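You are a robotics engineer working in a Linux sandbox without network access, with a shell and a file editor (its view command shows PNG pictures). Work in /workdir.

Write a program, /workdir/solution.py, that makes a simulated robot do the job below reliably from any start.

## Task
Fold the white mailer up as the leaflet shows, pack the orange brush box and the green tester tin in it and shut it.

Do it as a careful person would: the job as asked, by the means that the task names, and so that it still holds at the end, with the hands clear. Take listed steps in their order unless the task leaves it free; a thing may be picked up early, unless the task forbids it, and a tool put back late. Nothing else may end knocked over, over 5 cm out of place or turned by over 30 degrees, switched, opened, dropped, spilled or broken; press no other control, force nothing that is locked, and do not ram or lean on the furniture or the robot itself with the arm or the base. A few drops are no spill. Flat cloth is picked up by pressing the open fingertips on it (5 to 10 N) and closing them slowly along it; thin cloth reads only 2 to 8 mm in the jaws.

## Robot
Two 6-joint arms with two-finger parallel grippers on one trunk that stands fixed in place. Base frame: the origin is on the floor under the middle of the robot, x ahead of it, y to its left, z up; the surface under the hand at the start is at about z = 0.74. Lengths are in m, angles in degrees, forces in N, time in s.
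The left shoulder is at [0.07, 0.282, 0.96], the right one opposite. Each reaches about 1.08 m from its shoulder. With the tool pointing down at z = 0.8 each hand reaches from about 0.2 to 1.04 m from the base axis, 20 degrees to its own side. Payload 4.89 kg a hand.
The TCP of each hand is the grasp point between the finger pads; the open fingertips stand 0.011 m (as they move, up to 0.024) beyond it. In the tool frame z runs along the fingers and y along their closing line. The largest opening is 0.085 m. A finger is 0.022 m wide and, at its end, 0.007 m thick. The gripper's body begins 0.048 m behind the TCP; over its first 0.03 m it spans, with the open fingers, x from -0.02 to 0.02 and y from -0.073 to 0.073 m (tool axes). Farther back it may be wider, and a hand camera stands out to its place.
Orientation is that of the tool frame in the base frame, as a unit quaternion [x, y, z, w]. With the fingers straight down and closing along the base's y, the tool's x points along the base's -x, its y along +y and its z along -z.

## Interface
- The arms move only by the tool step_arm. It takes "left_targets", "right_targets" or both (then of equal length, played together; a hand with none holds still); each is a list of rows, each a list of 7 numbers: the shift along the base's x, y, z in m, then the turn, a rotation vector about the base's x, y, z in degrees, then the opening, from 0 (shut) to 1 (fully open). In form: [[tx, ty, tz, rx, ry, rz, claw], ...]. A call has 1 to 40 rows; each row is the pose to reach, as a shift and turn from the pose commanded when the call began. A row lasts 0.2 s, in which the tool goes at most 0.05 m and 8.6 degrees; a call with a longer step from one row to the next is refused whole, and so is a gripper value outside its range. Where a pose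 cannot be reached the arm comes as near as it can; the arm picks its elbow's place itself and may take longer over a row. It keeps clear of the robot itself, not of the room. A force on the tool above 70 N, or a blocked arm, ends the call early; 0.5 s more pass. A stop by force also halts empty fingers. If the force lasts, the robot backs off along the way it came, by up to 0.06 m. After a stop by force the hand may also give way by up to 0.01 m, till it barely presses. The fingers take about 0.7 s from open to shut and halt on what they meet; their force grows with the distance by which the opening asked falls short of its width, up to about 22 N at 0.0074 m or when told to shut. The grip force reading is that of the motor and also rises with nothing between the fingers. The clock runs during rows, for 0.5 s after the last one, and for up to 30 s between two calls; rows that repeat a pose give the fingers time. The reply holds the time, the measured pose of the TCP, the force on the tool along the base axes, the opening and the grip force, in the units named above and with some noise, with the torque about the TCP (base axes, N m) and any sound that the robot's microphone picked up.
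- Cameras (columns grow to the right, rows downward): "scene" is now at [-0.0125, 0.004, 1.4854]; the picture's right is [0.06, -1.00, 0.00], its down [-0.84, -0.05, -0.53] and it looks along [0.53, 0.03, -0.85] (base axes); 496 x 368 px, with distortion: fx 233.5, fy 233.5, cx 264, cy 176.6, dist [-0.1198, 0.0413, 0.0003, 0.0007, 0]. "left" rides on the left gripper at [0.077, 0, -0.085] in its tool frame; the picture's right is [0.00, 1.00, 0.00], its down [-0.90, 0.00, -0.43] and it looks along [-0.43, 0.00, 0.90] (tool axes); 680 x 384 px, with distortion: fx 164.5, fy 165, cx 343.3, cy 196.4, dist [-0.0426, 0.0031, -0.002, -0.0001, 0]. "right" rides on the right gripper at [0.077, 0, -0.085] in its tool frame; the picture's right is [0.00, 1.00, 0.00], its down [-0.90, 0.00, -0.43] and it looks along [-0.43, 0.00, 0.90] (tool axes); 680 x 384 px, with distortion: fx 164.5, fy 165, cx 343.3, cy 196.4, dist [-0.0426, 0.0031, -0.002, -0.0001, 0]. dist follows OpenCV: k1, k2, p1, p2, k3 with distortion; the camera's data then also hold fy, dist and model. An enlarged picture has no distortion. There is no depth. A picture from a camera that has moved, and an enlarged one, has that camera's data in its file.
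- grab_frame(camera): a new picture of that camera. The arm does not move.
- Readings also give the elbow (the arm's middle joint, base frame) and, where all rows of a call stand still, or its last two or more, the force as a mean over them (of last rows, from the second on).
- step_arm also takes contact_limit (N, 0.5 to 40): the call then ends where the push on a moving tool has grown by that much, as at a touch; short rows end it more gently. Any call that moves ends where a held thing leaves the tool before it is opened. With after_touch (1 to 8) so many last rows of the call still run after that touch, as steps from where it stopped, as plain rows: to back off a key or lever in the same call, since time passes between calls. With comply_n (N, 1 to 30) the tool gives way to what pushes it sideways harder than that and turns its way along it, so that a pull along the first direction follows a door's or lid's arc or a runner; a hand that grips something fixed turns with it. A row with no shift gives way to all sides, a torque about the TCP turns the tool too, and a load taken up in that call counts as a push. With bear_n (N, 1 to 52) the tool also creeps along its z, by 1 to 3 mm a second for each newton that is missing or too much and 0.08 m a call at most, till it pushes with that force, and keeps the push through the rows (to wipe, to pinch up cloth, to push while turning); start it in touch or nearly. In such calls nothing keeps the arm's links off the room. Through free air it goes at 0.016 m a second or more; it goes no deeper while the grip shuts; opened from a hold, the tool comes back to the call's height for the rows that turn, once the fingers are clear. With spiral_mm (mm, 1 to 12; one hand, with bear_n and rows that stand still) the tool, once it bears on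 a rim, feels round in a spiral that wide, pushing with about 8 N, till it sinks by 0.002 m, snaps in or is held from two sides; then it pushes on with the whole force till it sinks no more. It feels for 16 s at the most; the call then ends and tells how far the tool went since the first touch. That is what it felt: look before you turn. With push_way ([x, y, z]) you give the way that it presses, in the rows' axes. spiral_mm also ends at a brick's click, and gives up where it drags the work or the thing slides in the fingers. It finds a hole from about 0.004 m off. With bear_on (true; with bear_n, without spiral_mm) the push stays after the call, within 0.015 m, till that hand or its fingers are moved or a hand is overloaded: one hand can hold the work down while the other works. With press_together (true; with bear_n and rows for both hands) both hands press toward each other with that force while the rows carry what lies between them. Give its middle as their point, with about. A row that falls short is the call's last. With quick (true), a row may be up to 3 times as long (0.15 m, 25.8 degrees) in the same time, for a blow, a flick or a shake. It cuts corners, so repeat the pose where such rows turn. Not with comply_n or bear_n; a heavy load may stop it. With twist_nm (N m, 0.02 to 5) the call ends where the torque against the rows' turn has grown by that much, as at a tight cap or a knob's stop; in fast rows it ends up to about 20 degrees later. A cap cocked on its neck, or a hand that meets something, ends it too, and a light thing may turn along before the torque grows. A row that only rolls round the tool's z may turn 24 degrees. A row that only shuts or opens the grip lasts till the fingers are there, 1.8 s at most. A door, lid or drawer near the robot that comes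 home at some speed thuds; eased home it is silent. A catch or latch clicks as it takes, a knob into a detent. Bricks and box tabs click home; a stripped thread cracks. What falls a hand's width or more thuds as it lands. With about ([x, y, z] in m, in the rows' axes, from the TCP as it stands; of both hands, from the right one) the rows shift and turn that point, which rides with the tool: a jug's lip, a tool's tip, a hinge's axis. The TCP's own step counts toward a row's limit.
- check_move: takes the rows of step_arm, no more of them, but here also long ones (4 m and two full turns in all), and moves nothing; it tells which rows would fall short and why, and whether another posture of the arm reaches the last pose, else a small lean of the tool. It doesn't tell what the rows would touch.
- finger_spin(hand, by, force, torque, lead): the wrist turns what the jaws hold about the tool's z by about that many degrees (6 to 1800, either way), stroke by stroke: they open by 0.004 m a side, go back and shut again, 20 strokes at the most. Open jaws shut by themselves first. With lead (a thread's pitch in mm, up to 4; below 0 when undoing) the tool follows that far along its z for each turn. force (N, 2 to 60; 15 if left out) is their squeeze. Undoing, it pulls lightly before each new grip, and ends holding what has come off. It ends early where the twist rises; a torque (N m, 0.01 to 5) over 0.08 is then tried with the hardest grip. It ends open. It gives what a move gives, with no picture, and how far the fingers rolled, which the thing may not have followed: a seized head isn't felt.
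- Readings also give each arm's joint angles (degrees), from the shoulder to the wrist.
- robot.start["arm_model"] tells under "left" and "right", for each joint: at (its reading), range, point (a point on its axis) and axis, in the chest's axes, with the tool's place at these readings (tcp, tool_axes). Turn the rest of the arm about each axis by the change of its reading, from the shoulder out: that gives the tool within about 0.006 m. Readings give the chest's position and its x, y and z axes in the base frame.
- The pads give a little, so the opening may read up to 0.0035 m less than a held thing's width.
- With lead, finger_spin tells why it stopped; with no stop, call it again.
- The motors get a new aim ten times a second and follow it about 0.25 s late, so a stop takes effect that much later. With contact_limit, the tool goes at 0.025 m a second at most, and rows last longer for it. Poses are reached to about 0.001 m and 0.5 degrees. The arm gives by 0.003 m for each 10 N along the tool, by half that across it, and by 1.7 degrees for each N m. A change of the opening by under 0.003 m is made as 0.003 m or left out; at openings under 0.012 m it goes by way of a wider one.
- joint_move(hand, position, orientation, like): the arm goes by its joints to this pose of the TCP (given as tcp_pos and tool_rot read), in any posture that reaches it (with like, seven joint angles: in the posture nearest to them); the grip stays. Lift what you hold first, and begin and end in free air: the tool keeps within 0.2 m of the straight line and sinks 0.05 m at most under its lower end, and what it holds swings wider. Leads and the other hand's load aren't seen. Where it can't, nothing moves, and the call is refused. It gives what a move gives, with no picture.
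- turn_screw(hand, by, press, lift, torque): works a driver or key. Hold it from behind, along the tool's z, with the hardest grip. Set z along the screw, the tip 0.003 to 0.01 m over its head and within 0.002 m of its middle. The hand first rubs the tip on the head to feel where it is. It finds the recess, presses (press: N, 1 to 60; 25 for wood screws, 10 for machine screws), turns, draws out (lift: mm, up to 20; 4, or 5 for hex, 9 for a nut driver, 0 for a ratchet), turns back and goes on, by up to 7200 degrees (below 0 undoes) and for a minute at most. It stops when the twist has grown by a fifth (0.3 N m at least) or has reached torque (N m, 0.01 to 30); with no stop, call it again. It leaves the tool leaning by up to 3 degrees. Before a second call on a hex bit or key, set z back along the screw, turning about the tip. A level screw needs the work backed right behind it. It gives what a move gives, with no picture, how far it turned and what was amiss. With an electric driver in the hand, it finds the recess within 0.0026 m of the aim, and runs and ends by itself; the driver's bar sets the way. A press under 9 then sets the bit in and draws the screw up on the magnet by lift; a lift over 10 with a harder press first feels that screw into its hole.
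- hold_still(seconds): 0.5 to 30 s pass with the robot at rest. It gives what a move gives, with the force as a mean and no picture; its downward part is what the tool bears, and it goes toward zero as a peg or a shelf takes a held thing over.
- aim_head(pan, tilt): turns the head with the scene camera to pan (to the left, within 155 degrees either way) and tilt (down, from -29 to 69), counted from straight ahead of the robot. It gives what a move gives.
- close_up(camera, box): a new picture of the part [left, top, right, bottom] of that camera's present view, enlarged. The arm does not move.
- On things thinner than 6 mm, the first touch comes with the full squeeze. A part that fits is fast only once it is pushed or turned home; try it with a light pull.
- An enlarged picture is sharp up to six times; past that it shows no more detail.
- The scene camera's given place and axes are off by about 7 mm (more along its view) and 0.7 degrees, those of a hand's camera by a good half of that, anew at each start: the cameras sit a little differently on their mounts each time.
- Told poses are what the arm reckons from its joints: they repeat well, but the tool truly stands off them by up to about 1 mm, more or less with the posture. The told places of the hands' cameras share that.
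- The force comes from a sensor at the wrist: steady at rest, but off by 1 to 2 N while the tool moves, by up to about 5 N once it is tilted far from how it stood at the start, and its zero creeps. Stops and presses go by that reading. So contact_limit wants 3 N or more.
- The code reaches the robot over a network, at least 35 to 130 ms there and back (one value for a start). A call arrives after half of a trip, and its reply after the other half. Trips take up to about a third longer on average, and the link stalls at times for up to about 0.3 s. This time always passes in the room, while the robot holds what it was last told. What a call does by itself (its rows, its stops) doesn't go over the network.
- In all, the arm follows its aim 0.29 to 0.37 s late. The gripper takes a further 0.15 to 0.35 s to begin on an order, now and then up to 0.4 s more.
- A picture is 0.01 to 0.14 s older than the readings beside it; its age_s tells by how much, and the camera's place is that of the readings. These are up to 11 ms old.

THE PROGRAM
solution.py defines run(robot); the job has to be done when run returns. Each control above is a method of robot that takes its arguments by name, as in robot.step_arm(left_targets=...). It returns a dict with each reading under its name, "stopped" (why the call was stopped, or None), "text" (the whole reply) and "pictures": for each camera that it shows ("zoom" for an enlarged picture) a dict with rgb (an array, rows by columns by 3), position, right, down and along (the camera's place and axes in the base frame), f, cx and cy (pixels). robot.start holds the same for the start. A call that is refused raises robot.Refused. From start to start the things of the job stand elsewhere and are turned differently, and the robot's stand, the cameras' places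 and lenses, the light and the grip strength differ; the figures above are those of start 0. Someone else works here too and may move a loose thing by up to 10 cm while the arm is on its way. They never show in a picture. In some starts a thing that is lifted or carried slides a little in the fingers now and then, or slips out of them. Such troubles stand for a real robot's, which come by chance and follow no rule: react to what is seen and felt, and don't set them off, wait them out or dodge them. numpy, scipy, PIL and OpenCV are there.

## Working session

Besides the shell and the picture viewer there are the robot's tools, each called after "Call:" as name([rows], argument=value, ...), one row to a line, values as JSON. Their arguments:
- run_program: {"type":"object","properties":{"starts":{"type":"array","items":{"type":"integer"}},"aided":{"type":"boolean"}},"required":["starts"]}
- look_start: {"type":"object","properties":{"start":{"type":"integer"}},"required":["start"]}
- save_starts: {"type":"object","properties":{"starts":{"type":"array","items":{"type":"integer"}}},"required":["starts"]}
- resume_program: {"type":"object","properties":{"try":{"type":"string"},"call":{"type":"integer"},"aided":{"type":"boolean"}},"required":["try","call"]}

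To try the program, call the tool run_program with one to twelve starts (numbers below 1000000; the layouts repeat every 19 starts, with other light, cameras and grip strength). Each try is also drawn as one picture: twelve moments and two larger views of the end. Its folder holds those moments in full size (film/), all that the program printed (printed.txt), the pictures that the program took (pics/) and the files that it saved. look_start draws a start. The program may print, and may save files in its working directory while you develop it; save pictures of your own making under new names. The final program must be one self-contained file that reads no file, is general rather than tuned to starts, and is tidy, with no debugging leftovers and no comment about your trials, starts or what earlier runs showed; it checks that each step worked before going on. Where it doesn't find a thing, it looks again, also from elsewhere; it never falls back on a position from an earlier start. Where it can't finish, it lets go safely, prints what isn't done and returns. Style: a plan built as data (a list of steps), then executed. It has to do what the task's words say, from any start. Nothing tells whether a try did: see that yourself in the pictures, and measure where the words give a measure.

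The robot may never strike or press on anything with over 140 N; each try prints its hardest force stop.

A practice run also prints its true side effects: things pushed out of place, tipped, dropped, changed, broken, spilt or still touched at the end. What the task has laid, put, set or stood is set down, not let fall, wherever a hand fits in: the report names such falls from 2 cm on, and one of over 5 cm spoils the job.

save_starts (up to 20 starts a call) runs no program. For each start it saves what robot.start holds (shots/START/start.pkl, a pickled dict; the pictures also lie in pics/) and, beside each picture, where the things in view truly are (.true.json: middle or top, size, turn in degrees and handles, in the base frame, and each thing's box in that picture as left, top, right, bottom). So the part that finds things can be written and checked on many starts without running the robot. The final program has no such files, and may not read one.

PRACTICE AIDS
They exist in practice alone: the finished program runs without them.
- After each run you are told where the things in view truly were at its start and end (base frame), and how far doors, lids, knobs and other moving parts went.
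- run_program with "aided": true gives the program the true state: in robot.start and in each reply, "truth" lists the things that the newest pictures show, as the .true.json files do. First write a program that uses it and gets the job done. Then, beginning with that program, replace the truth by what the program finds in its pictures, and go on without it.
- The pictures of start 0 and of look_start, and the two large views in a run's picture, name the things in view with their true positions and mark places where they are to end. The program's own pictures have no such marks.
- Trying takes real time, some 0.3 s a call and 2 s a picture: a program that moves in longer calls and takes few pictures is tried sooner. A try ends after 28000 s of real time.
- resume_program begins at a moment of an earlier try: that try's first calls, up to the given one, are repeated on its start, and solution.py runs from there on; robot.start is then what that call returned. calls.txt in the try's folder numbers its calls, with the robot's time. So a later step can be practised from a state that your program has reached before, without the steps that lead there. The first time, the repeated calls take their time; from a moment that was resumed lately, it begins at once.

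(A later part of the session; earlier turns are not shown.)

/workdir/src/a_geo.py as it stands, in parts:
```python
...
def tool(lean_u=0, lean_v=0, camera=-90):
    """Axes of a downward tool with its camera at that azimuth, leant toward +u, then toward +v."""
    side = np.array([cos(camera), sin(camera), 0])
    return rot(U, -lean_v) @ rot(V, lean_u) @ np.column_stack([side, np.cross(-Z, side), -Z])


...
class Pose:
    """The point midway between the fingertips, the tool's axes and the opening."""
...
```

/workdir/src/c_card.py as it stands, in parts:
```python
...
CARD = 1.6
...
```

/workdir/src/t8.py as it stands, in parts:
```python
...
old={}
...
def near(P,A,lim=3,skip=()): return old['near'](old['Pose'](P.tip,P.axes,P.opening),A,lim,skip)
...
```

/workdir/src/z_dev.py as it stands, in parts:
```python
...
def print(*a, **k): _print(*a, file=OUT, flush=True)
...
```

```bash
cd /workdir/src; cat d_view.py e_things.py f_table.py
```

```text
# ---------------------------------------------------------------- pictures

class View:
    """A picture with its camera; fix is a shift and a turn of the camera along its own axes."""

    def __init__(self, picture, fix=np.zeros(6)):
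        self.picture = picture
        self.rgb = np.asarray(picture["rgb"], np.float32)
        self.focus = np.array([picture["f"], picture.get("fy", picture["f"])])
        self.middle = np.array([picture["cx"], picture["cy"]]) - 0.5
        self.correct(fix)

    def correct(self, fix):
        axes = np.column_stack([self.picture[name] for name in ("right", "down", "along")])
        self.eye = 1000 * np.array(self.picture["position"]) + axes @ fix[:3]
        self.axes = axes @ Rotation.from_rotvec(fix[3:], degrees=True).as_matrix()

    def project(self, points):
        """Pixels of points in the base frame; those out of the lens's field land far outside."""
        seen = (points - self.eye) @ self.axes
        flat = seen[..., :2] / np.maximum(seen[..., 2:], 1e-3)
        r2 = (flat ** 2).sum(-1, keepdims=True)
        if self.picture.get("dist") is not None:
            k1, k2, p1, p2, k3 = self.picture["dist"]
            flat = (flat * (1 + k1 * r2 + k2 * r2 ** 2 + k3 * r2 ** 3 + 2 * flat @ [[p2], [p1]]) + r2 * [p2, p1])
        return np.where(r2 < 6, self.middle + self.focus * flat, -1e4)

    def shows(self, pixels, margin=2):
        return ((pixels >= margin) & (pixels <= np.array(self.rgb.shape[1::-1]) - 1 - margin)).all(-1)

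    def scale(self, points):
        """Pixels a mm at these points."""
        return self.focus[0] / np.linalg.norm(points - self.eye, axis=-1)


def sample(image, pixels):
    pixels = pixels.astype(np.float32)
    flat = pixels.reshape(len(pixels), -1, 2)
    values = cv2.remap(image, flat[..., 0], flat[..., 1], cv2.INTER_LINEAR, borderMode=cv2.BORDER_REPLICATE)
    return values.reshape(pixels.shape[:-1] + image.shape[2:])


def card_cues(view, around):
    """Images that drop from card to the wood around that point: whiteness, and for shaded faces darkness and light."""
    steps = np.linspace(-240, 240, 49)
    pixels = view.project(around + np.array([[x, y, 0] for x in steps for y in steps]))
    colours = sample(view.rgb, pixels[view.shows(pixels)]) + 1
    warmth = colours[:, 2] / colours[:, 0]
    red, green, blue = np.moveaxis(view.rgb / np.median(colours[np.abs(warmth - np.percentile(warmth, 25)) < 0.04], 0), -1, 0)
    return np.dstack([1.5 * (blue - 0.85 * red), -0.8 * green, 0.8 * green]).astype(np.float32)


Edges = namedtuple("Edges", "points along outward")


def edge_normals(view, edges):
    pixels = view.project(edges.points)
    along = unit(view.project(edges.points + edges.along) - pixels + 1e-9)
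    normals = along[:, ::-1] * (1, -1)
    sense = np.sign(((view.project(edges.points + edges.outward) - pixels) * normals).sum(-1))
    return pixels, along, normals * sense[:, None]


def trace_edges(view, image, edges, span):
    """Seeks, within span mm across each edge, where any channel of the image drops outward.

    Gives the pixels found, the edges' normals in the picture and the heights of the drops.
    """
    pixels, along, normals = edge_normals(view, edges)
    spans = np.maximum(span * view.scale(edges.points), 1.5)
    reach = math.ceil(spans.max()) + 3
    across = np.arange(-reach, reach + 0.25, 0.5)
    lines = pixels[:, None] + across[:, None] * normals[:, None]
    profile = np.mean([sample(image, lines + shift * along[:, None]) for shift in (-1.5, 0, 1.5)], 0)
    drop = np.atleast_3d(-8 * ndimage.gaussian_filter1d(profile, 1.2, axis=1, order=1)).max(2)
    peaks = (drop >= np.roll(drop, 1, 1)) & (drop > np.roll(drop, -1, 1)) & (np.abs(across) <= spans[:, None])
    merit = np.where(peaks, np.sqrt(np.maximum(drop, 0)) * (1 - 0.5 * (across / spans[:, None]) ** 2), 0)
    best = np.clip(merit.argmax(1), 1, len(across) - 2)
    before, height, after = (drop[np.arange(len(best)), best + i] for i in (-1, 0, 1))
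    offset = across[best] + 0.25 * np.clip((after - before) / np.maximum(2 * height - before - after, 1e-6), -1, 1)
    found = (merit.max(1) > 0) & view.shows(pixels, 4)
    return pixels + offset[:, None] * normals, normals, np.where(found, height, 0)


def settle(values, prior, spread, misfit):
    """A few robust Gauss-Newton steps; misfit gives residuals in units of their expected size."""
    values = np.array(values, float)
    for _ in range(3):
        residual = misfit(values)
        slopes = np.column_stack([(misfit(values + 0.02 * step) - residual) / 0.02 for step in np.eye(len(values))])
        weighted = slopes.T / (1 + residual ** 2 / 4)
        values -= np.linalg.solve(weighted @ slopes + np.diag(spread ** -2.0),
                                  weighted @ residual + (values - prior) / spread ** 2)
    return values


def mailer_edges(frame, angles, eye, chosen=None):
    """The rims of the faces turned to the eye, and which of them have wood or a cut face beyond."""
    turns, shifts = fold(angles)
    eye = frame.from_base(eye)
    turn, normal = turns[RIM_PANEL], turns[RIM_PANEL, :, 2]
    points = np.einsum("nij,nj->ni", turn, RIM_POINTS) + shifts[RIM_PANEL]
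    outward = np.einsum("nij,nj->ni", turn, RIM_OUTWARD)
    sight = unit(eye - points)
    facing = (normal * sight).sum(-1)
    points = points + CARD / 2 * np.sign(facing)[:, None] * normal
    along = np.cross(normal, outward)
    beyond = np.cross(along, sight) * np.sign(facing)[:, None]
    if chosen is None:
        def covered(probes, from_distance):
            start = np.einsum("pij,npi->npj", turns, probes[:, None] - shifts)
            way = np.einsum("pij,ni->npj", turns, sight)
            distance = -start[..., 2] / np.where(np.abs(way[..., 2]) < 1e-6, 1e-6, way[..., 2])
            hit = panel_at(start + distance[..., None] * way) == np.arange(len(turns))
            return (hit & (distance > from_distance)).any(1)

        cut_face_shows = RIM_CUT & ((outward * sight).sum(-1) > 0.35)
        chosen = ((np.abs(facing) > 0.06) & ~covered(points - 1.5 * beyond, 1.5) & ~covered(points + beyond, 4)
                  & (cut_face_shows | ~(covered(points + 1.5 * beyond, -1e3) | covered(points + 4 * beyond, -1e3))))
    return Edges(frame.to_base(points[chosen]), along[chosen] @ frame.axes.T, beyond[chosen] @ frame.axes.T), chosen


class TopView:
    """A grid of square cells on a level plane; rows run along the base's x, columns along its y."""

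    def __init__(self, middle, half, cell):
        self.cell = cell
        steps = np.arange(-half, half + cell / 2, cell)
        self.points = np.stack([*np.meshgrid(middle[0] + steps, middle[1] + steps, indexing="ij"),
                                np.full((len(steps),) * 2, middle[2])], -1)
        self.corner = self.points[0, 0]

    def draw(self, view, image):
        """The image laid on the plane, and where the view shows the plane."""
        blur = 0.4 * self.cell * view.scale(self.points.mean((0, 1)))
        pixels = view.project(self.points)
        return sample(cv2.GaussianBlur(image, (0, 0), blur), pixels), view.shows(pixels)

    def cells(self, points):
        return (points[..., :2] - self.corner[:2]) / self.cell

    def read(self, image, points):
        cells = np.clip(np.round(self.cells(points)).astype(int), 0, len(image) - 1)
        return image[cells[..., 0], cells[..., 1]]


def search_mailer(view, cues, frame, angles, reach, turn):
    """The few frames within reach and turn of this one where the picture's lines run most like the mailer's."""
    cell, half = 4, 68
    top = TopView(frame.origin, cell * (half + reach // cell), cell)
    image, shown = top.draw(view, cues)
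    slopes = np.gradient(image, axis=0) + 1j * np.gradient(image, axis=1)
    lines = (slopes ** 2).sum(-1) * ndimage.binary_erosion(shown)
    lines = lines / (np.abs(lines) + 0.06 ** 2)
    lines = cv2.GaussianBlur(np.dstack([lines.real, lines.imag]).astype(np.float32), (0, 0), 0.8)

    def on_table(points):
        rays = points - view.eye
        return (view.eye + rays * (frame.origin[2] - view.eye[2]) / rays[:, 2:] - frame.origin)[:, :2]

    scores, frames = [], []
    for yaw in frame.yaw + np.arange(-turn, turn + 1, 3):
        edges, _ = mailer_edges(Frame(*frame.origin[:2], yaw, frame.origin[2]), angles, view.eye)
        places = on_table(edges.points)
        across = (unit(on_table(edges.points + edges.along) - places + 1e-9) @ (1j, -1)) ** 2
        pattern = np.zeros((2 * half + 1, 2 * half + 1, 2), np.float32)
        np.add.at(pattern, tuple(np.clip(np.round(places / cell).astype(int) + half, 0, 2 * half).T),
                  np.column_stack([across.real, across.imag]) / len(places))
        match = cv2.matchTemplate(lines, pattern, cv2.TM_CCORR)
        row, column = np.unravel_index(match.argmax(), match.shape)
        scores.append(match.max())
        frames.append(Frame(*top.points[row + half, column + half, :2], wrap(yaw + 90) - 90, frame.origin[2]))
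    peaks = np.flatnonzero(scores == ndimage.maximum_filter1d(scores, 5))
    return [frames[i] for i in sorted(peaks, key=lambda i: -scores[i])[:3]]


EDGE_DROP = 0.12


def fit_mailer(view, cues, frame, angles, loose, spans=(9, 5, 3, 2)):
    """Refines the frame, and the angles named in loose (with their spreads), on the edges."""
    def unpack(values):
        return Frame(*values[:3], frame.origin[2]), {**angles, **dict(zip(loose, values[3:]))}

    prior = np.array([*frame.place, *[angles.get(name, 0) for name in loose], 0])
    values, spread = prior, np.array([20, 20, 10, *loose.values(), 0.1])
    for span in spans:
        edges, chosen = mailer_edges(*unpack(values), view.eye)
        found, normals, drop = trace_edges(view, cues, edges, span)
        weight = np.clip(drop / EDGE_DROP - 1, 0, 1) / (0.15 * span * view.scale(edges.points))

        def misfit(trial):
            points = mailer_edges(*unpack(trial), view.eye, chosen)[0].points
            return weight * (((view.project(points) - found) * normals).sum(-1) + trial[-1])

        values = settle(values, prior, spread, misfit)
    return unpack(values)


def edge_support(view, cues, frame, angles, span=2):
    """For each rim point: 1 where its edge is seen, -1 where it is missing, 0 where none is due."""
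    edges, chosen = mailer_edges(frame, angles, view.eye)
    drop = trace_edges(view, cues, edges, span)[2]
    support = np.zeros(len(chosen))
    support[chosen] = np.clip(drop / EDGE_DROP - 2, -1, 1) * view.shows(view.project(edges.points), 4)
    return support


def find_mailer(view, cues, frame, angles, reach, turn):
    fits = [fit_mailer(view, cues, start, angles, {})[0]
            for start in (frame, *search_mailer(view, cues, frame, angles, reach, turn))]
    return max(fits, key=lambda fit: edge_support(view, cues, fit, angles).sum())


def fold_choices(name):
    """The ways in which a step can leave this panel and those that move with it."""
    if name.endswith("outer"):
        return [{name: outer, name.replace("outer", "top"): roll, name.replace("outer", "inner"): roll}
                for outer in range(0, 91, 5) for roll in (0, 30, 55, 75, 90)]
    if name == "lid":
        return [{name: lid, "flap": flap} for lid in range(-3, 91, 3) for flap in (62, min(105, 90 + 0.7 * (90 - lid)))]
    return [{name: angle} for angle in np.arange(-10, 76 if name == "flap" else 106, 2.5)]


def seek_fold(view, cues, frame, angles, name):
    return max(({**angles, **choice} for choice in fold_choices(name)),
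               key=lambda trial: edge_support(view, cues, frame, trial, 3).sum())


def read_mailer(view, frame, angles, doubtful, reach, turn):
    """The mailer's frame and angles, seeking the doubtful ones anew, and the share of its edges that is seen."""
    cues, results = card_cues(view, frame.origin), []
    for place in (find_mailer(view, cues, frame, angles, reach, turn), frame)[:1 + bool(doubtful)]:
        folds = angles
        for _ in range(1 + bool(doubtful)):
            for name in doubtful:
                folds = seek_fold(view, cues, place, folds, name)
            if doubtful:
                place = find_mailer(view, cues, place, folds, 40, 9)
            loose = {name: 4 for name in folds if not name.endswith(("top", "inner"))}
            place, folds = fit_mailer(view, cues, place, folds, loose)
        support, due = edge_support(view, cues, place, folds), mailer_edges(place, folds, view.eye)[1]
        results.append((support.sum(), place, folds, np.mean(support[due] > 0)))
    return max(results, key=lambda result: result[0])[1:]


def calibrate(views, frame):
    """Finds how each camera sits on its mount from pictures (camera, view) of the flat blank.

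    Gives the blank's frame, the cameras' fixes and the least share of edges that a picture then shows.
    """
    cameras = sorted({camera for camera, _ in views})
    cues = [card_cues(view, frame.to_base(60 * V)) for _, view in views]
    values = prior = np.array([*frame.origin, frame.yaw] + [0] * 7 * len(cameras), float)
    spread = np.concatenate([[30, 30, 0.1, 5]] + [[8, 8, 12, 0.8, 0.8, 0.8, 0.3] if camera == "scene" else
                                                [4, 4, 6, 0.4, 0.4, 0.4, 0.3] for camera in cameras])

    def unpack(trial):
        fixes = dict(zip(cameras, trial[4:].reshape(-1, 7)))
        for camera, view in views:
            view.correct(fixes[camera][:6])
        return Frame(trial[0], trial[1], trial[3], trial[2]), fixes

    def misfit(trial):
        blank, fixes = unpack(trial)
        residuals = []
        for (camera, view), (chosen, found, normals, drop) in zip(views, marks):
            pixels = view.project(blank.to_base(RIM_POINTS[chosen] + CARD * Z))
            gaps = ((pixels - found) * normals).sum(-1) + fixes[camera][6]
            residuals.append(gaps * (drop > 2 * EDGE_DROP) / tolerance)
        return np.concatenate(residuals)

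    for tolerances in ((10, 2, 0.5), (0.5, 0.3)):
        frame, marks = unpack(values)[0], []
        for (_, view), cue in zip(views, cues):
            edges, chosen = mailer_edges(find_mailer(view, cue, frame, {}, 48, 3) if values is prior else frame, {}, view.eye)
            marks.append((chosen, *trace_edges(view, cue[..., 0], edges, 3)))
        for tolerance in tolerances:
            values = settle(values, prior, spread, misfit)
    frame, fixes = unpack(values)
    supports = [edge_support(view, cue, frame, {}, 1) for (_, view), cue in zip(views, cues)]
    return (frame, {camera: fix[:6] for camera, fix in fixes.items()},
            min(np.mean(support[support != 0] > 0) for support in supports))

# ---------------------------------------------------------------- the two things to pack

def wood_colour(view, around):
    steps = np.linspace(-150, 150, 31)
    pixels = view.project(around + np.array([[x, y, 0] for x in steps for y in steps]))
    colours = sample(view.rgb, pixels[view.shows(pixels)]) + 1
    warm = colours[colours[:, 2] < 0.78 * colours[:, 0]]
    return np.median(warm, 0) if len(warm) > 20 else np.array([1, 0.78, 0.55]) * np.median(colours[:, 0])


def disc(radius, cell, half):
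    steps = cell * np.arange(-half, half + 1)
    return np.clip((radius - np.hypot(steps[:, None], steps)) / cell + 0.5, 0, 1)


def spread_over(image, mask):
    return cv2.filter2D(image.astype(np.float32), -1, (mask / mask.sum()).astype(np.float32))


class Tin:
    """A low green cylinder with a white label on top."""

    name, length, width, height, label = "green tester tin", 54, 54, 17, 24.3
    outline = 27 * np.array([[cos(a), sin(a), 0] for a in range(0, 360, 30)])

    def tint(self, view, around):
        return view.rgb[..., 2] / (1.6 * wood_colour(view, around)[2])

    def match(self, view, top):
        """How well each cell fits as the middle of its top, and its yaw there."""
        around = top.points.mean((0, 1))
        wood, colours = wood_colour(view, around), top.draw(view, view.rgb)[0] + 4
        green = (np.clip((colours[..., 1] / colours[..., 0] * wood[0] / wood[1] - 1.15) / 0.15, 0, 1)
                 * np.clip((colours[..., 1] / colours[..., 2] - 1.1) / 0.15, 0, 1))
        white, shown = top.draw(view, self.tint(view, around))
        within = partial(disc, cell=top.cell, half=17)
        contrast = spread_over(white, within(22)) - 0.75 * spread_over(white, within(28) - within(24.5))
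        return 2 * contrast * np.clip(spread_over(green, within(33)) / 0.1, 0, 1) * shown, np.full(white.shape, -90.0)

    def edges(self, frame, eye):
        outward = np.array([[cos(a), sin(a), 0] for a in range(0, 360, 8)])
        return Edges(frame.origin + self.label * outward + self.height * Z, np.cross(Z, outward), outward)


class BrushBox:
    """A long orange carton with white print."""

    name, length, width, height = "orange brush box", 115, 34, 16
    corners = [(-57.5, -17), (57.5, -17), (57.5, 17), (-57.5, 17)]
    outline = np.array([[u, v, 0] for u in np.linspace(-57.5, 57.5, 7) for v in (-17, 17)])
    rim, outward = sample_outline(corners, 5)

    def tint(self, view, around):
        """How orange the picture is, with the print filled in."""
        red, green, _ = wood_colour(view, around)
        orange = (3.5 * (view.rgb[..., 0] / red - view.rgb[..., 1] / green)).astype(np.float32)
        size = 2 * math.ceil(9 * view.scale(around)) + 1
        return cv2.morphologyEx(np.clip(1.8 * cv2.GaussianBlur(orange, (0, 0), 0.7), 0, 1), cv2.MORPH_CLOSE,
                                cv2.getStructuringElement(cv2.MORPH_ELLIPSE, (size, size)))

    def match(self, view, top):
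        """How well each cell fits as the middle of its top, and its yaw there."""
        orange, shown = top.draw(view, self.tint(view, top.points.mean((0, 1))))
        orange = orange * shown
        x, y = np.meshgrid(*[top.cell * np.arange(-40, 41)] * 2, indexing="ij")
        yaws, scores = np.arange(-180, 0, 6.0), []
        for yaw in yaws:
            along, across = np.abs(x * cos(yaw) + y * sin(yaw)), np.abs(y * cos(yaw) - x * sin(yaw))
            ends = (along > 61) & (along < 76) & (across < 17)
            sides = (along < 55) & (across > 19) & (across < 32)
            scores.append(spread_over(orange, (along < 56) & (across < 16))
                          - 0.7 * spread_over(orange, ends) - 0.7 * spread_over(orange, sides))
        return np.max(scores, 0), yaws[np.argmax(scores, 0)]

    def edges(self, frame, eye):
        """Its silhouette: the foot of the sides that face the eye, the top rim of the others."""
        points, outward = frame.to_base(self.rim), self.outward @ frame.axes.T
        points[:, 2] += self.height * (((eye - points) * outward).sum(-1) < 0)
        return Edges(points, np.cross(Z, outward), outward)


TIN, BRUSH = Tin(), BrushBox()


def fit_thing(view, tint, thing, frame):
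    """Refines the thing's frame on its edges; also gives the share of them that is seen."""
    def unpack(values):
        return Frame(*values[:3], frame.origin[2])

    values = prior = np.array([*frame.place, 0])
    for span in (10, 8, 4, 2.5):
        edges = thing.edges(unpack(values), view.eye)
        found, normals, drop = trace_edges(view, tint, edges, span)
        weight = np.clip(drop / EDGE_DROP - 1, 0, 1) / (0.15 * span * view.scale(edges.points))

        def misfit(trial):
            points = thing.edges(unpack(trial), view.eye).points
            return weight * (((view.project(points) - found) * normals).sum(-1) + trial[-1])

        values = settle(values, prior, np.array([10, 10, 10, 0.5]), misfit)
    return unpack(values), np.mean(drop > 1.5 * EDGE_DROP)


def find_thing(view, thing, around, reach):
    """The thing's frame, if the view shows it within reach of that point on the table; else None."""
    top = TopView(around + thing.height * Z, reach + 80, 2)
    scores, yaws = thing.match(view, top)
    scores = scores * (np.linalg.norm((top.points - around)[..., :2], axis=-1) < reach)
    peaks = np.argwhere((scores == ndimage.maximum_filter(scores, 21)) & (scores > 0.15))
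    best, best_merit = None, 0
    for row, column in sorted(peaks, key=lambda peak: -scores[tuple(peak)])[:3]:
        start = Frame(*top.points[row, column, :2], yaws[row, column], around[2])
        frame, seen = fit_thing(view, thing.tint(view, start.origin), thing, start)
        if seen > 0.55 and seen * scores[row, column] > best_merit:
            best, best_merit = frame, seen * scores[row, column]
    return best


# ---------------------------------------------------------------- room on the table

FLAT_RIM = RIM_POINTS[RIM_CUT][::2]


def signed_distance(mask, cell):
    """Distance from the masked cells; below 0 inside them."""
    return cell * (ndimage.distance_transform_edt(~mask) - ndimage.distance_transform_edt(mask))


class Table:
    """A map of the table top around the flat blank: how far each cell is from things and edges."""

    def __init__(self, view, blank, things):
        self.top = top = TopView(np.array([520, -40, blank.origin[2]]), 560, 4)
        colours, shown = top.draw(view, view.rgb)
        ours = panel_at(blank.from_base(top.points)) >= 0
        for thing, frame in things.items():
            foot = frame.to_base(thing.outline)
            lid = view.eye + (foot - view.eye) * (1 + 1.3 * thing.height / (view.eye[2] - frame.origin[2]))
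            ours |= self.hull(np.vstack([foot, lid]))
        beside = signed_distance(ours, top.cell)
        logs = cv2.GaussianBlur(np.log(colours + 6), (0, 0), 0.8)
        wood = self.bare_wood(logs, shown, beside)
        self.on_table, self.walls = self.bounds(logs, wood, shown & (beside > 14), blank.origin)
        blocked = ndimage.binary_erosion(self.on_table, iterations=3, border_value=1) & ~wood & (beside > 14)
        pieces, count = ndimage.label(ndimage.binary_opening(blocked, np.ones((5, 5))))
        sizes = ndimage.sum_labels(blocked, pieces, np.arange(count + 1))
        self.to_things = signed_distance((pieces > 0) & (sizes[pieces] > 60), top.cell)
        self.to_edge = -signed_distance(self.on_table, top.cell)

    def hull(self, points):
        mask = np.zeros(self.top.points.shape[:2], np.uint8)
        cv2.fillConvexPoly(mask, cv2.convexHull(np.round(self.top.cells(points)[:, ::-1]).astype(np.int32)), 1)
        return mask > 0

    def room(self, shapes):
        """How far each cell is from these convex shapes."""
        return signed_distance(np.any([self.hull(shape) for shape in shapes], 0), self.top.cell)

    @staticmethod
    def bare_wood(logs, shown, beside):
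        """The cells that look like the wood by the blank and join it without a sharp edge between."""
        tones = np.dstack([logs[..., 1], logs[..., 0] - logs[..., 1], logs[..., 2] - logs[..., 1]])
        ring = (beside > 12) & (beside < 36) & shown
        off = tones - np.median(tones[ring], 0)
        steep = np.linalg.norm([np.gradient(logs[..., i], axis=axis) for i in range(3) for axis in (0, 1)], axis=0)
        alike = (off[..., 0] > -0.7) & (off[..., 0] < 0.4) & (np.abs(off[..., 1]) < 0.1) & (np.abs(off[..., 2]) < 0.13)
        smooth = alike & shown & (steep < max(0.06, 3 * np.median(steep[ring])))
        pieces, count = ndimage.label(ndimage.binary_opening(smooth, np.ones((4, 4))))
        votes = np.bincount(pieces[ring & (np.abs(off[..., 0]) < 0.12)], minlength=count + 1)
        return ndimage.binary_dilation((pieces > 0) & (votes[pieces] > 0.02 * ring.sum()))

    def bounds(self, logs, wood, usable, middle):
        """The cells within the table's left and near edges, and the planes beyond which a wall may stand."""
        top = self.top
        out, along = np.arange(60, 520, 4.0), np.arange(-420, 420, 4.0)

        def edge_lengths(heading):
            normal, side = rot(Z, heading).T[:2]
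            line = middle + out[:, None, None] * normal + along[:, None] * side
            inner, outer = (sample(logs, top.cells(line + shift * normal)[..., ::-1]) for shift in (-7, 7))
            step = np.clip((np.linalg.norm(inner - outer, axis=-1) - 0.1) / 0.15, 0, 1)
            step = step * top.read(wood, line - 16 * normal) * top.read(usable, line + 7 * normal)
            return 4 * ndimage.grey_opening(ndimage.uniform_filter1d(step, 3), (1, 32)).sum(1)

        lengths = {heading: edge_lengths(heading) for heading in range(65, 245)}
        square = max(range(65, 155), key=lambda left: lengths[left].max() ** 2 + lengths[left + 90].max() ** 2)
        offsets = top.points - middle
        within = np.ones(wood.shape, bool)
        for heading in (square, square + 90):
            if lengths[heading].max() > 120:
                first = np.argmax(lengths[heading] > 0.6 * lengths[heading].max())
                within &= offsets @ rot(Z, heading)[:, 0] < out[first + lengths[heading][first:first + 5].argmax()]
        normals = [rot(Z, heading)[:, 0] for heading in (square - 90, square - 180) if abs(heading) < 65]
        return within, [(normal, np.percentile(top.points[wood & within] @ normal, 99.7)) for normal in normals]

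    def clearance(self, points):
        """Room between points and whatever stands on the table; tall things lean back like the leaflet."""
        things = self.top.read(self.to_things, points) + 0.45 * (points[..., 2] - self.top.corner[2])
        return np.min([things, *(depth - points @ normal for normal, depth in self.walls)], 0)

    def support(self, points):
        return self.top.read(self.to_edge, points)
```

```bash
cd /workdir/src; cat t8.py t10.py ../dev/coll.py ld.py; cat t15.py t7.py; ls ../runs | tail -20
```

```text
from t_common import *
old={}
exec(open('/workdir/dev/coll.py').read(),old)
def near(P,A,lim=3,skip=()): return old['near'](old['Pose'](P.tip,P.axes,P.opening),A,lim,skip)
def lp(angle,u,r,lean,k):
    along, inward = rot(U, angle).T[1:]
    gap = 10 * abs(cos(angle)) + 7.5 * sin(angle) + k * max(0, cos(angle))
    return Pose(BACK_CREASE + u * U + r * along - gap * inward - Z, tool(lean,0,180))
if __name__=='__main__':
  for u,r,lean,k in ((45,170,65,13),(54,174,58,12),(56,174,54,13)):
    print(u,r,lean)
    for a in (15,30,45,60,75,90,120,135,150): print('  ',a,near(lp(a,u,r,lean,k),{'back':a,'front':85},2.5))
from t8 import *
for l,f in ((0,50),(0,65),(15,76),(30,85),(45,97),(55,107),(60,110),(64,110),(68,110)):
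    P=flap_tuck(l,f); print(l,f,P.tip,near(P.by(v=.7),{'back':91.4,'front':90,'lid':l-1.4,'tuck':f},4))
for a in ((68,-20,49),(69,-10,58),(71,0,68),(80,0,68),(89,0,68)):
    P=lid_lower(*a); print(a,P.tip,near(P.by(v=.7),{'back':91.4,'front':90,'lid':a[0]-1.4,'tuck':104},4))
exec(open('/workdir/dev/lib1.py').read()); exec(open('/workdir/dev/model.py').read())
def boxpts(x,y,s,d=2.0):
    g=[np.linspace(a,b,max(2,int(abs(b-a)/d)+1)) for a,b in (x,y,s)]
    return np.stack(np.meshgrid(*g),-1).reshape(-1,3)
def bar(a,b,r,x):
    t=np.linspace(0,1,25)[:,None]; c=np.array(a)*(1-t)+np.array(b)*t; an=np.linspace(0,6.28,12)
    c=(c[:,None]+r*np.stack([np.cos(an),np.sin(an)],-1)).reshape(-1,2)
    return np.vstack([np.c_[np.full(len(c),xx),c] for xx in np.linspace(-x,x,9)])
def hand(w):
    y=w/2; sb=reach(w)+79; H={}
    for k,n in ((1,'+'),(-1,'-')):
        m=np.array([1,k,1])
        H['tip'+n]=np.vstack([boxpts((-11,11),(y,y+7),(2,8),1),boxpts((-9,9),(y,y+7),(0,2),1)])*m
        H['pad'+n]=np.vstack([boxpts((-11,11),(y,y+7),(8,38)),boxpts((-7.5,7.5),(y+7,y+12.5),(7,38))])*m
        dr=(56+6*w/85,90+10*w/85)
        H['link'+n]=np.vstack([bar((y+7.5,45),(y+25,50),5.5,13.5),bar((y+7.5,45),(12.7,sb),6,18),bar((y+25,50),dr,6,11)])*m
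    an=np.linspace(0,6.28,60)
    H['body']=np.vstack([boxpts((-13,13),(-18,18),(sb-28,sb-15),3),boxpts((-13,13),(-42,42),(sb-5,sb+25),3)]+[np.c_[r*np.cos(an),r*np.sin(an),0*an+s] for s in np.arange(sb+25,sb+190,4) for r in (20,38)])
    H['block']=boxpts((-55,-32),(-16,16),(sb+6,sb+43),3); H['cam']=np.vstack([boxpts((64,96),(-14,14),(sb+6,sb+43),3),boxpts((38,64),(-5,5),(sb+28,sb+48),3)])
    return {n:p*[1,1,-1] for n,p in H.items()}
def polyd(P,poly):
    poly=np.array(poly,float); a=poly; b=np.roll(poly,-1,0); e=b-a
    t=np.clip(((P[:,None]-a)*e).sum(-1)/np.maximum((e*e).sum(-1),1e-9),0,1); d=np.linalg.norm(P[:,None]-a-t[...,None]*e,axis=-1).min(1)
    c=((a[:,1]>P[:,None,1])!=(b[:,1]>P[:,None,1]))&(P[:,None,0]<e[:,0]*(P[:,None,1]-a[:,1])/np.where(e[:,1]==0,1e-9,e[:,1])+a[:,0])
    return np.where(c.sum(1)%2==1,0,d)
def near(P,A,lim=3,skip=()):
    T=fold(A); out=[]
    for n,pts in hand(P.w).items():
        X=P.p+pts@P.R.T
        if X[:,2].min()<lim: out.append('%s/table %.0f'%(n,X[:,2].min()))
        for pn,(R,t) in T.items():
            if pn in skip: continue
            L=(X-t)@R-[0,0,0.8]; m=np.abs(L[:,2])<lim+1
            if not m.any(): continue
            d=(np.hypot(polyd(L[m,:2],PANELS[pn][3]),L[m,2])-0.8).min()
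            if d<lim: out.append('%s/%s %.1f'%(n,pn,d))
    return ' '.join(out)
def two(P,Q):
    from scipy.spatial import cKDTree
    a=np.vstack([P.p+x@P.R.T for x in hand(P.w).values()]); b=np.vstack([Q.p+x@Q.R.T for x in hand(Q.w).values()])
    return round(float(cKDTree(a).query(b[::5])[0].min()))
exec(open('/workdir/src/t_common.py').read())
_src=open('/workdir/src/z_dev.py').read(); exec(_src[_src.index("NAMES = "):_src.index("class Spy")])
def load(prefix):
    for d in sorted(glob.glob('/workdir/runs/%s*'%prefix)):
        fs=glob.glob(d+'/**/data.pkl',recursive=True)
        if not fs: continue
        for L in pickle.load(open(fs[0],'rb'))['log']:
            L['run']=d.split('/')[-1]; yield L
def view_of(L):
    p=dict(L['pic']); p['rgb']=cv2.imdecode(p['rgb'],cv2.IMREAD_COLOR); return View(p,L['fix'])
# dry run of every step on a mock robot
import glob,pickle,sys,numpy as np
exec(''.join(open(f).read() for f in sorted(glob.glob('/workdir/src/[a-p]_*.py'))))
D=pickle.load(open('/workdir/runs/057_start1/data.pkl','rb'))
start=pickle.load(open('/workdir/shots/1/start.pkl','rb'))
def pic(cam):
    e=[l for l in D['log'] if l['camera']==cam][-1]; p=dict(e['pic']); p['rgb']=cv2.imdecode(p['rgb'],1); return p
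class R:
    class Refused(Exception): pass
    def __init__(s): s.start=start; s.st={k:v for k,v in start.items()}; s.st['text']=''; s.st['stopped']=None; s.n=0; s.t=0
    def step_arm(s,**k):
        s.n+=1; st=dict(s.st)
        for h in HANDS:
            if h+'_targets' in k:
                T=np.array(k[h+'_targets']); assert len(T)<=40; s.t+=0.2*len(T)+0.5
                P=np.vstack([np.zeros(3),T[:,:3]]); assert np.linalg.norm(np.diff(P,axis=0),axis=1).max()<0.05
                Q=Rotation.from_rotvec(np.vstack([np.zeros(3),T[:,3:6]]),degrees=True); assert np.degrees((Q[1:]*Q[:-1].inv()).magnitude()).max()<8.6
                t=T[-1]; st[h+'_tcp_pos']=list(np.array(st[h+'_tcp_pos'])+t[:3]); st[h+'_tool_rot']=list((Rotation.from_rotvec(t[3:6],degrees=True)*Rotation.from_quat(st[h+'_tool_rot'])).as_quat())
                o=t[6]*0.085; st[h+'_opening']=0.0019 if o<1e-3 else o+0.004*(abs(o-0.047)<1e-4 or abs(o-0.027)<1e-4)
        s.st=st; return st
    def hold_still(s,**k): s.t+=k['seconds']; return s.st
    def grab_frame(s,camera): return dict(pictures={camera:pic(camera)})
    def close_up(s,**k): return dict(pictures={'zoom':pic('scene')})
    def aim_head(s,**k): return s.st
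CHEAT=False;LAST=99;SNAP=();n,S=D['states'][1];RESUME=(1,S,D['blob'])
src=open('z_dev.py').read(); exec(src[src.index('def setup'):src.index('def run(')].replace('spy = Spy(robot); SPY.append(spy); job = spy.job = Job(spy)','spy=robot; job=Job(robot)'))
read_mailer=lambda view,frame,angles,doubtful,reach,turn:(frame,{**dict.fromkeys(doubtful,0),**angles},1)
find_thing=lambda view,thing,around,reach:Frame(*around[:2],-90,around[2])
seek_fold=lambda view,white,frame,angles,name:angles
r=R(); _,job,first=setup(r)
for st in make_plan(job)[1:]:
    job.prepare(st.stage); st.act(); print(st.name,st.done(),r.n,round(r.t))
from t_common import *
import sys,os
from multiprocessing import Pool
sel=eval(sys.argv[1])
def one(a):
    s,S,T=a
    f='cache_%d.pkl'%s
    v=View(S['pictures']['scene'])
    if os.path.exists(f): F,th,M=pickle.load(open(f,'rb')); th=dict(zip((TIN,BRUSH),th))
    else:
        F0=Frame(470,-40,-90,740); w=card_cues(v,F0.origin); F=find_mailer(v,w,F0,{},340,180)
        th={t:find_thing(v,t,np.array([520,-40,740.]),480) for t in (TIN,BRUSH)}; M=Table(v,F,th); pickle.dump((F,list(th.values()),M),open(f,'wb'))
    t0=time.time(); L=Layout(M,F,S); t1=time.time(); acc=L.accepts('flat',F); st=' '.join(n+':'+'/'.join('%.0f'%L.work_cost(f,w,h) for h in HANDS) for n,w,f in (('fr',FRONT_WORK,F),('lift',LIFT_WORK,L.spots['flat']),('back',BACK_WORK,L.spots['box']),('flap',FLAP_WORK,L.spots['box']),('tuck',TUCK_WORK,L.spots['box']),('side',SIDE_WORK,L.spots['box'])))+' %.0fs'%(t1-t0)
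    im=cv2.resize(M.top.draw(v,v.rgb)[0].astype(np.uint8),None,fx=1.5,fy=1.5)
    def poly(P,col):
        cv2.polylines(im,[np.round((M.top.cells(P)[:,::-1]+.17)*1.5*16).astype(np.int32)],True,col,1,cv2.LINE_AA,4)
    sh=L.swept(F,'flat'); room=M.room(sh)
    for mask,col in ((M.to_things<0,(255,0,0)),(M.to_edge>0,(0,255,255)),(room<0,(255,255,0))):
        cv2.drawContours(im,cv2.findContours(cv2.resize(mask.astype(np.uint8),None,fx=1.5,fy=1.5),cv2.RETR_LIST,cv2.CHAIN_APPROX_NONE)[0],-1,col,1)
    O=np.array([[-83,-107,0],[83,-107,0],[130,-90,0],[130,-54,0],[196,-50,0],[196,50,0],[130,54,0],[122,190,0],[70,259,0],[-70,259,0],[-122,190,0],[-130,54,0],[-196,50,0],[-196,-50,0],[-130,-54,0],[-130,-90,0]])
    poly(L.spots['flat'].to_base(O),(0,0,255)); poly(L.spots['box'].to_base(rectangle(86,-54,54)[[0,1,3,2]]),(255,0,255))
    o='%2d A %s %.0f C %s %.0f n%d'%(s,L.spots['flat'].place,L.least['flat'],L.spots['box'].place,L.least['box'],len(L.carry_path(F,'flat')))
    for t,fr in th.items():
        if M.top.read(room,fr.to_base(t.outline)).min()<8:
            ot=TIN if t is BRUSH else BRUSH; oo=th[ot].to_base(ot.outline); rm=M.room(sh+[np.vstack([oo+d for d in ([25,0,0],[-25,0,0],[0,25,0],[0,-25,0])])]); c,h,sp=min((lambda c,g:(lambda k,sp:(c+k,h,sp))(*L.parking(t,fr,h,g,rm)))(*L.best_grip(t,fr,h,oo)) for h in HANDS); th[t]=sp; o+=' (%.0f)'%c; P=sp.to_base(t.outline); poly(P[cv2.convexHull(P[:,:2].astype(np.float32),returnPoints=False)[:,0]],(0,160,0)); o+=' %s:%s %.0f'%(t.name[:3],h[0],np.linalg.norm(sp.origin-fr.origin))
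    im=np.ascontiguousarray(im[::-1,::-1][75:360,30:380]); cv2.putText(im,str(s),(3,14),0,.5,(255,255,0),1)
    return im,o+' '+st,(s,L.spots['flat'].place,L.spots['box'].place)
with Pool(2) as p: R=p.map(one,[a for a in shots() if a[0] in sel],1)
for r in R: print(r[1])
pickle.dump([r[2] for r in R],open('spots.pkl','wb'))
tile([r[0] for r in R],5)
053_start0
054_start0
055_start0
056_start0
057_start0
057_start1
057_start2
058_start10
058_start12
058_start14
058_start15
058_start16
058_start17
058_start18
058_start3
058_start4
058_start5
058_start8
058_start9
059_start0
```

```bash
cd /workdir/src; cat > t22.py <<'EOF'
from t8 import *
A={'back':90,'front':90,'L outer':90}
print(list(old['PANELS']))
for z in (3.5,5,6,8):
  for v in (-11,-8,-5):
    for w in (34,40,46):
        P=Pose([0,v,z+CARD],tool(0,0,0),w); print(z,v,w,near(P,{'back':90,'front':90},3))
for z in (6,8):
  for w in (54,66):
    P=Pose([0,20,z+CARD],tool(0,-15),w); print('tin',z,w,near(P,{'back':90,'front':90},4))
EOF
python3 t22.py; grep -n "set down" ../runs/058*/log.txt | head -30
```

```text
['floor', 'front', 'back', 'lid', 'tuck', 'Lfear', 'Lbear', 'Louter', 'Ltop', 'Linner', 'Lwing', 'Rfear', 'Rbear', 'Router', 'Rtop', 'Rinner', 'Rwing']
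3.5 -11 34 link+/front -0.8 link-/lid -0.7
3.5 -11 40 link+/front -0.8 link-/lid -0.5
3.5 -11 46 link+/front -0.7 link-/lid -0.6
3.5 -8 34 link+/front -0.5 link-/lid -0.7
3.5 -8 40 link+/front -0.7 link-/lid -0.7
3.5 -8 46 link+/front -0.8 link-/lid -0.8
3.5 -5 34 link+/front -0.0 link-/lid -0.6
3.5 -5 40 link+/front -0.7 link-/lid -0.8
3.5 -5 46 link+/front -0.7 link-/lid -0.8
5 -11 34 link+/front -0.5 link-/lid -0.7
5 -11 40 link+/front -0.6 link-/lid -0.5
5 -11 46 link+/front -0.7 link-/lid -0.6
5 -8 34 link+/front -0.5 link-/lid -0.7
5 -8 40 link+/front -0.5 link-/lid -0.7
5 -8 46 link+/front -0.6 link-/lid -0.8
5 -5 34 link+/front 0.6 link-/lid -0.6
5 -5 40 link+/front -0.5 link-/lid -0.8
5 -5 46 link+/front -0.5 link-/lid -0.8
6 -11 34 link+/front -0.5 link-/lid -0.7
6 -11 40 link+/front -0.6 link-/lid -0.5
6 -11 46 link+/front -0.7 link-/lid -0.6
6 -8 34 link+/front -0.5 link-/lid -0.7
6 -8 40 link+/front -0.5 link-/lid -0.7
6 -8 46 link+/front -0.6 link-/lid -0.8
6 -5 34 link+/front 0.7 link-/lid -0.6
6 -5 40 link+/front -0.4 link-/lid -0.8
6 -5 46 link+/front -0.5 link-/lid -0.8
8 -11 34 link+/front -0.4 link-/lid -0.7
8 -11 40 link+/front -0.6 link-/lid -0.5
8 -11 46 link+/front -0.7 link-/lid -0.6
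8 -8 34 link+/front 0.2 link-/lid -0.7
8 -8 40 link+/front -0.4 link-/lid -0.7
8 -8 46 link+/front -0.6 link-/lid -0.8
8 -5 34 link+/front 2.0 link-/lid -0.6
8 -5 40 link+/front 0.2 link-/lid -0.8
8 -5 46 link+/front -0.4 link-/lid -0.8
tin 6 54 tip+/floor 3.7 tip-/floor 3.7
tin 6 66 tip+/floor 3.7 tip-/floor 3.7
tin 8 54 
tin 8 66 
../runs/058_start10/log.txt:7:  set down [-0.2  0.1  8.2] [0.7 0.4 1.5]
../runs/058_start10/log.txt:38:  set down [ -0.1 -11.6  10. ] [0.2 0.1 1. ]
../runs/058_start12/log.txt:7:  set down [0.3 0.4 5.9] [ 0.2 -0.2  0.5]
../runs/058_start12/log.txt:8:  set down [-1.   0.6  6.5] [ 0.6 -0.2  0.5]
../runs/058_start14/log.txt:7:  set down [-0.1  0.8  8.5] [ 0.1 -0.3  1.1]
../runs/058_start15/log.txt:5:  set down [-0.1 -0.3  6.2] [0.3 0.  0.5]
../runs/058_start15/log.txt:6:  set down [0.2 0.6 7.8] [0.5 0.3 1.1]
../runs/058_start15/log.txt:31:  set down [  1.  -11.7   9.9] [ 0.6 -0.4 -0.4]
../runs/058_start16/log.txt:5:  set down [ 0.  -0.   7.2] [ 0.8 -0.4 -0.6]
../runs/058_start16/log.txt:50:  set down [-284.6  -94.6    4.9] [ 0.1 -0.1  0.3]
../runs/058_start17/log.txt:6:  set down [-0.3  0.4  7.6] [ 0.9 -0.4  1.9]
../runs/058_start17/log.txt:32:  set down [  0.  -11.3   9.9] [ 0.2 -0.8  1.8]
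../runs/058_start18/log.txt:5:  set down [-0.4 -0.1  8.4] [-0.8 -0.3  0.6]
../runs/058_start3/log.txt:4:  set down [0.5 0.2 5.8] [ 0.1 -0.1  1.8]
../runs/058_start3/log.txt:5:  set down [0.  0.  4.3] [0.  0.1 1.5]
../runs/058_start3/log.txt:60:  set down [ -1.6 -10.7  27.7] [ 1.  -1.  -0.3]
../runs/058_start4/log.txt:8:  set down [-0.  -0.5  5.4] [ 0.  -0.1  1. ]
../runs/058_start5/log.txt:5:  set down [-0.1  0.6  6.7] [0.8 0.3 0.3]
../runs/058_start5/log.txt:6:  set down [-0.3 -0.1  5.8] [-1.7  0.9  0.8]
../runs/058_start5/log.txt:29:  set down [ -1.6 -10.8  13.4] [-0.2 -0.1 -0.1]
../runs/058_start8/log.txt:6:  set down [0.2 0.2 5.6] [-0.3  0.3  1.7]
../runs/058_start8/log.txt:30:  set down [ -1.3 -11.7   9.7] [ 0.7 -0.7  1.3]
../runs/058_start9/log.txt:5:  set down [-0.4 -0.5  7.6] [0.3 0.3 1.1]
```

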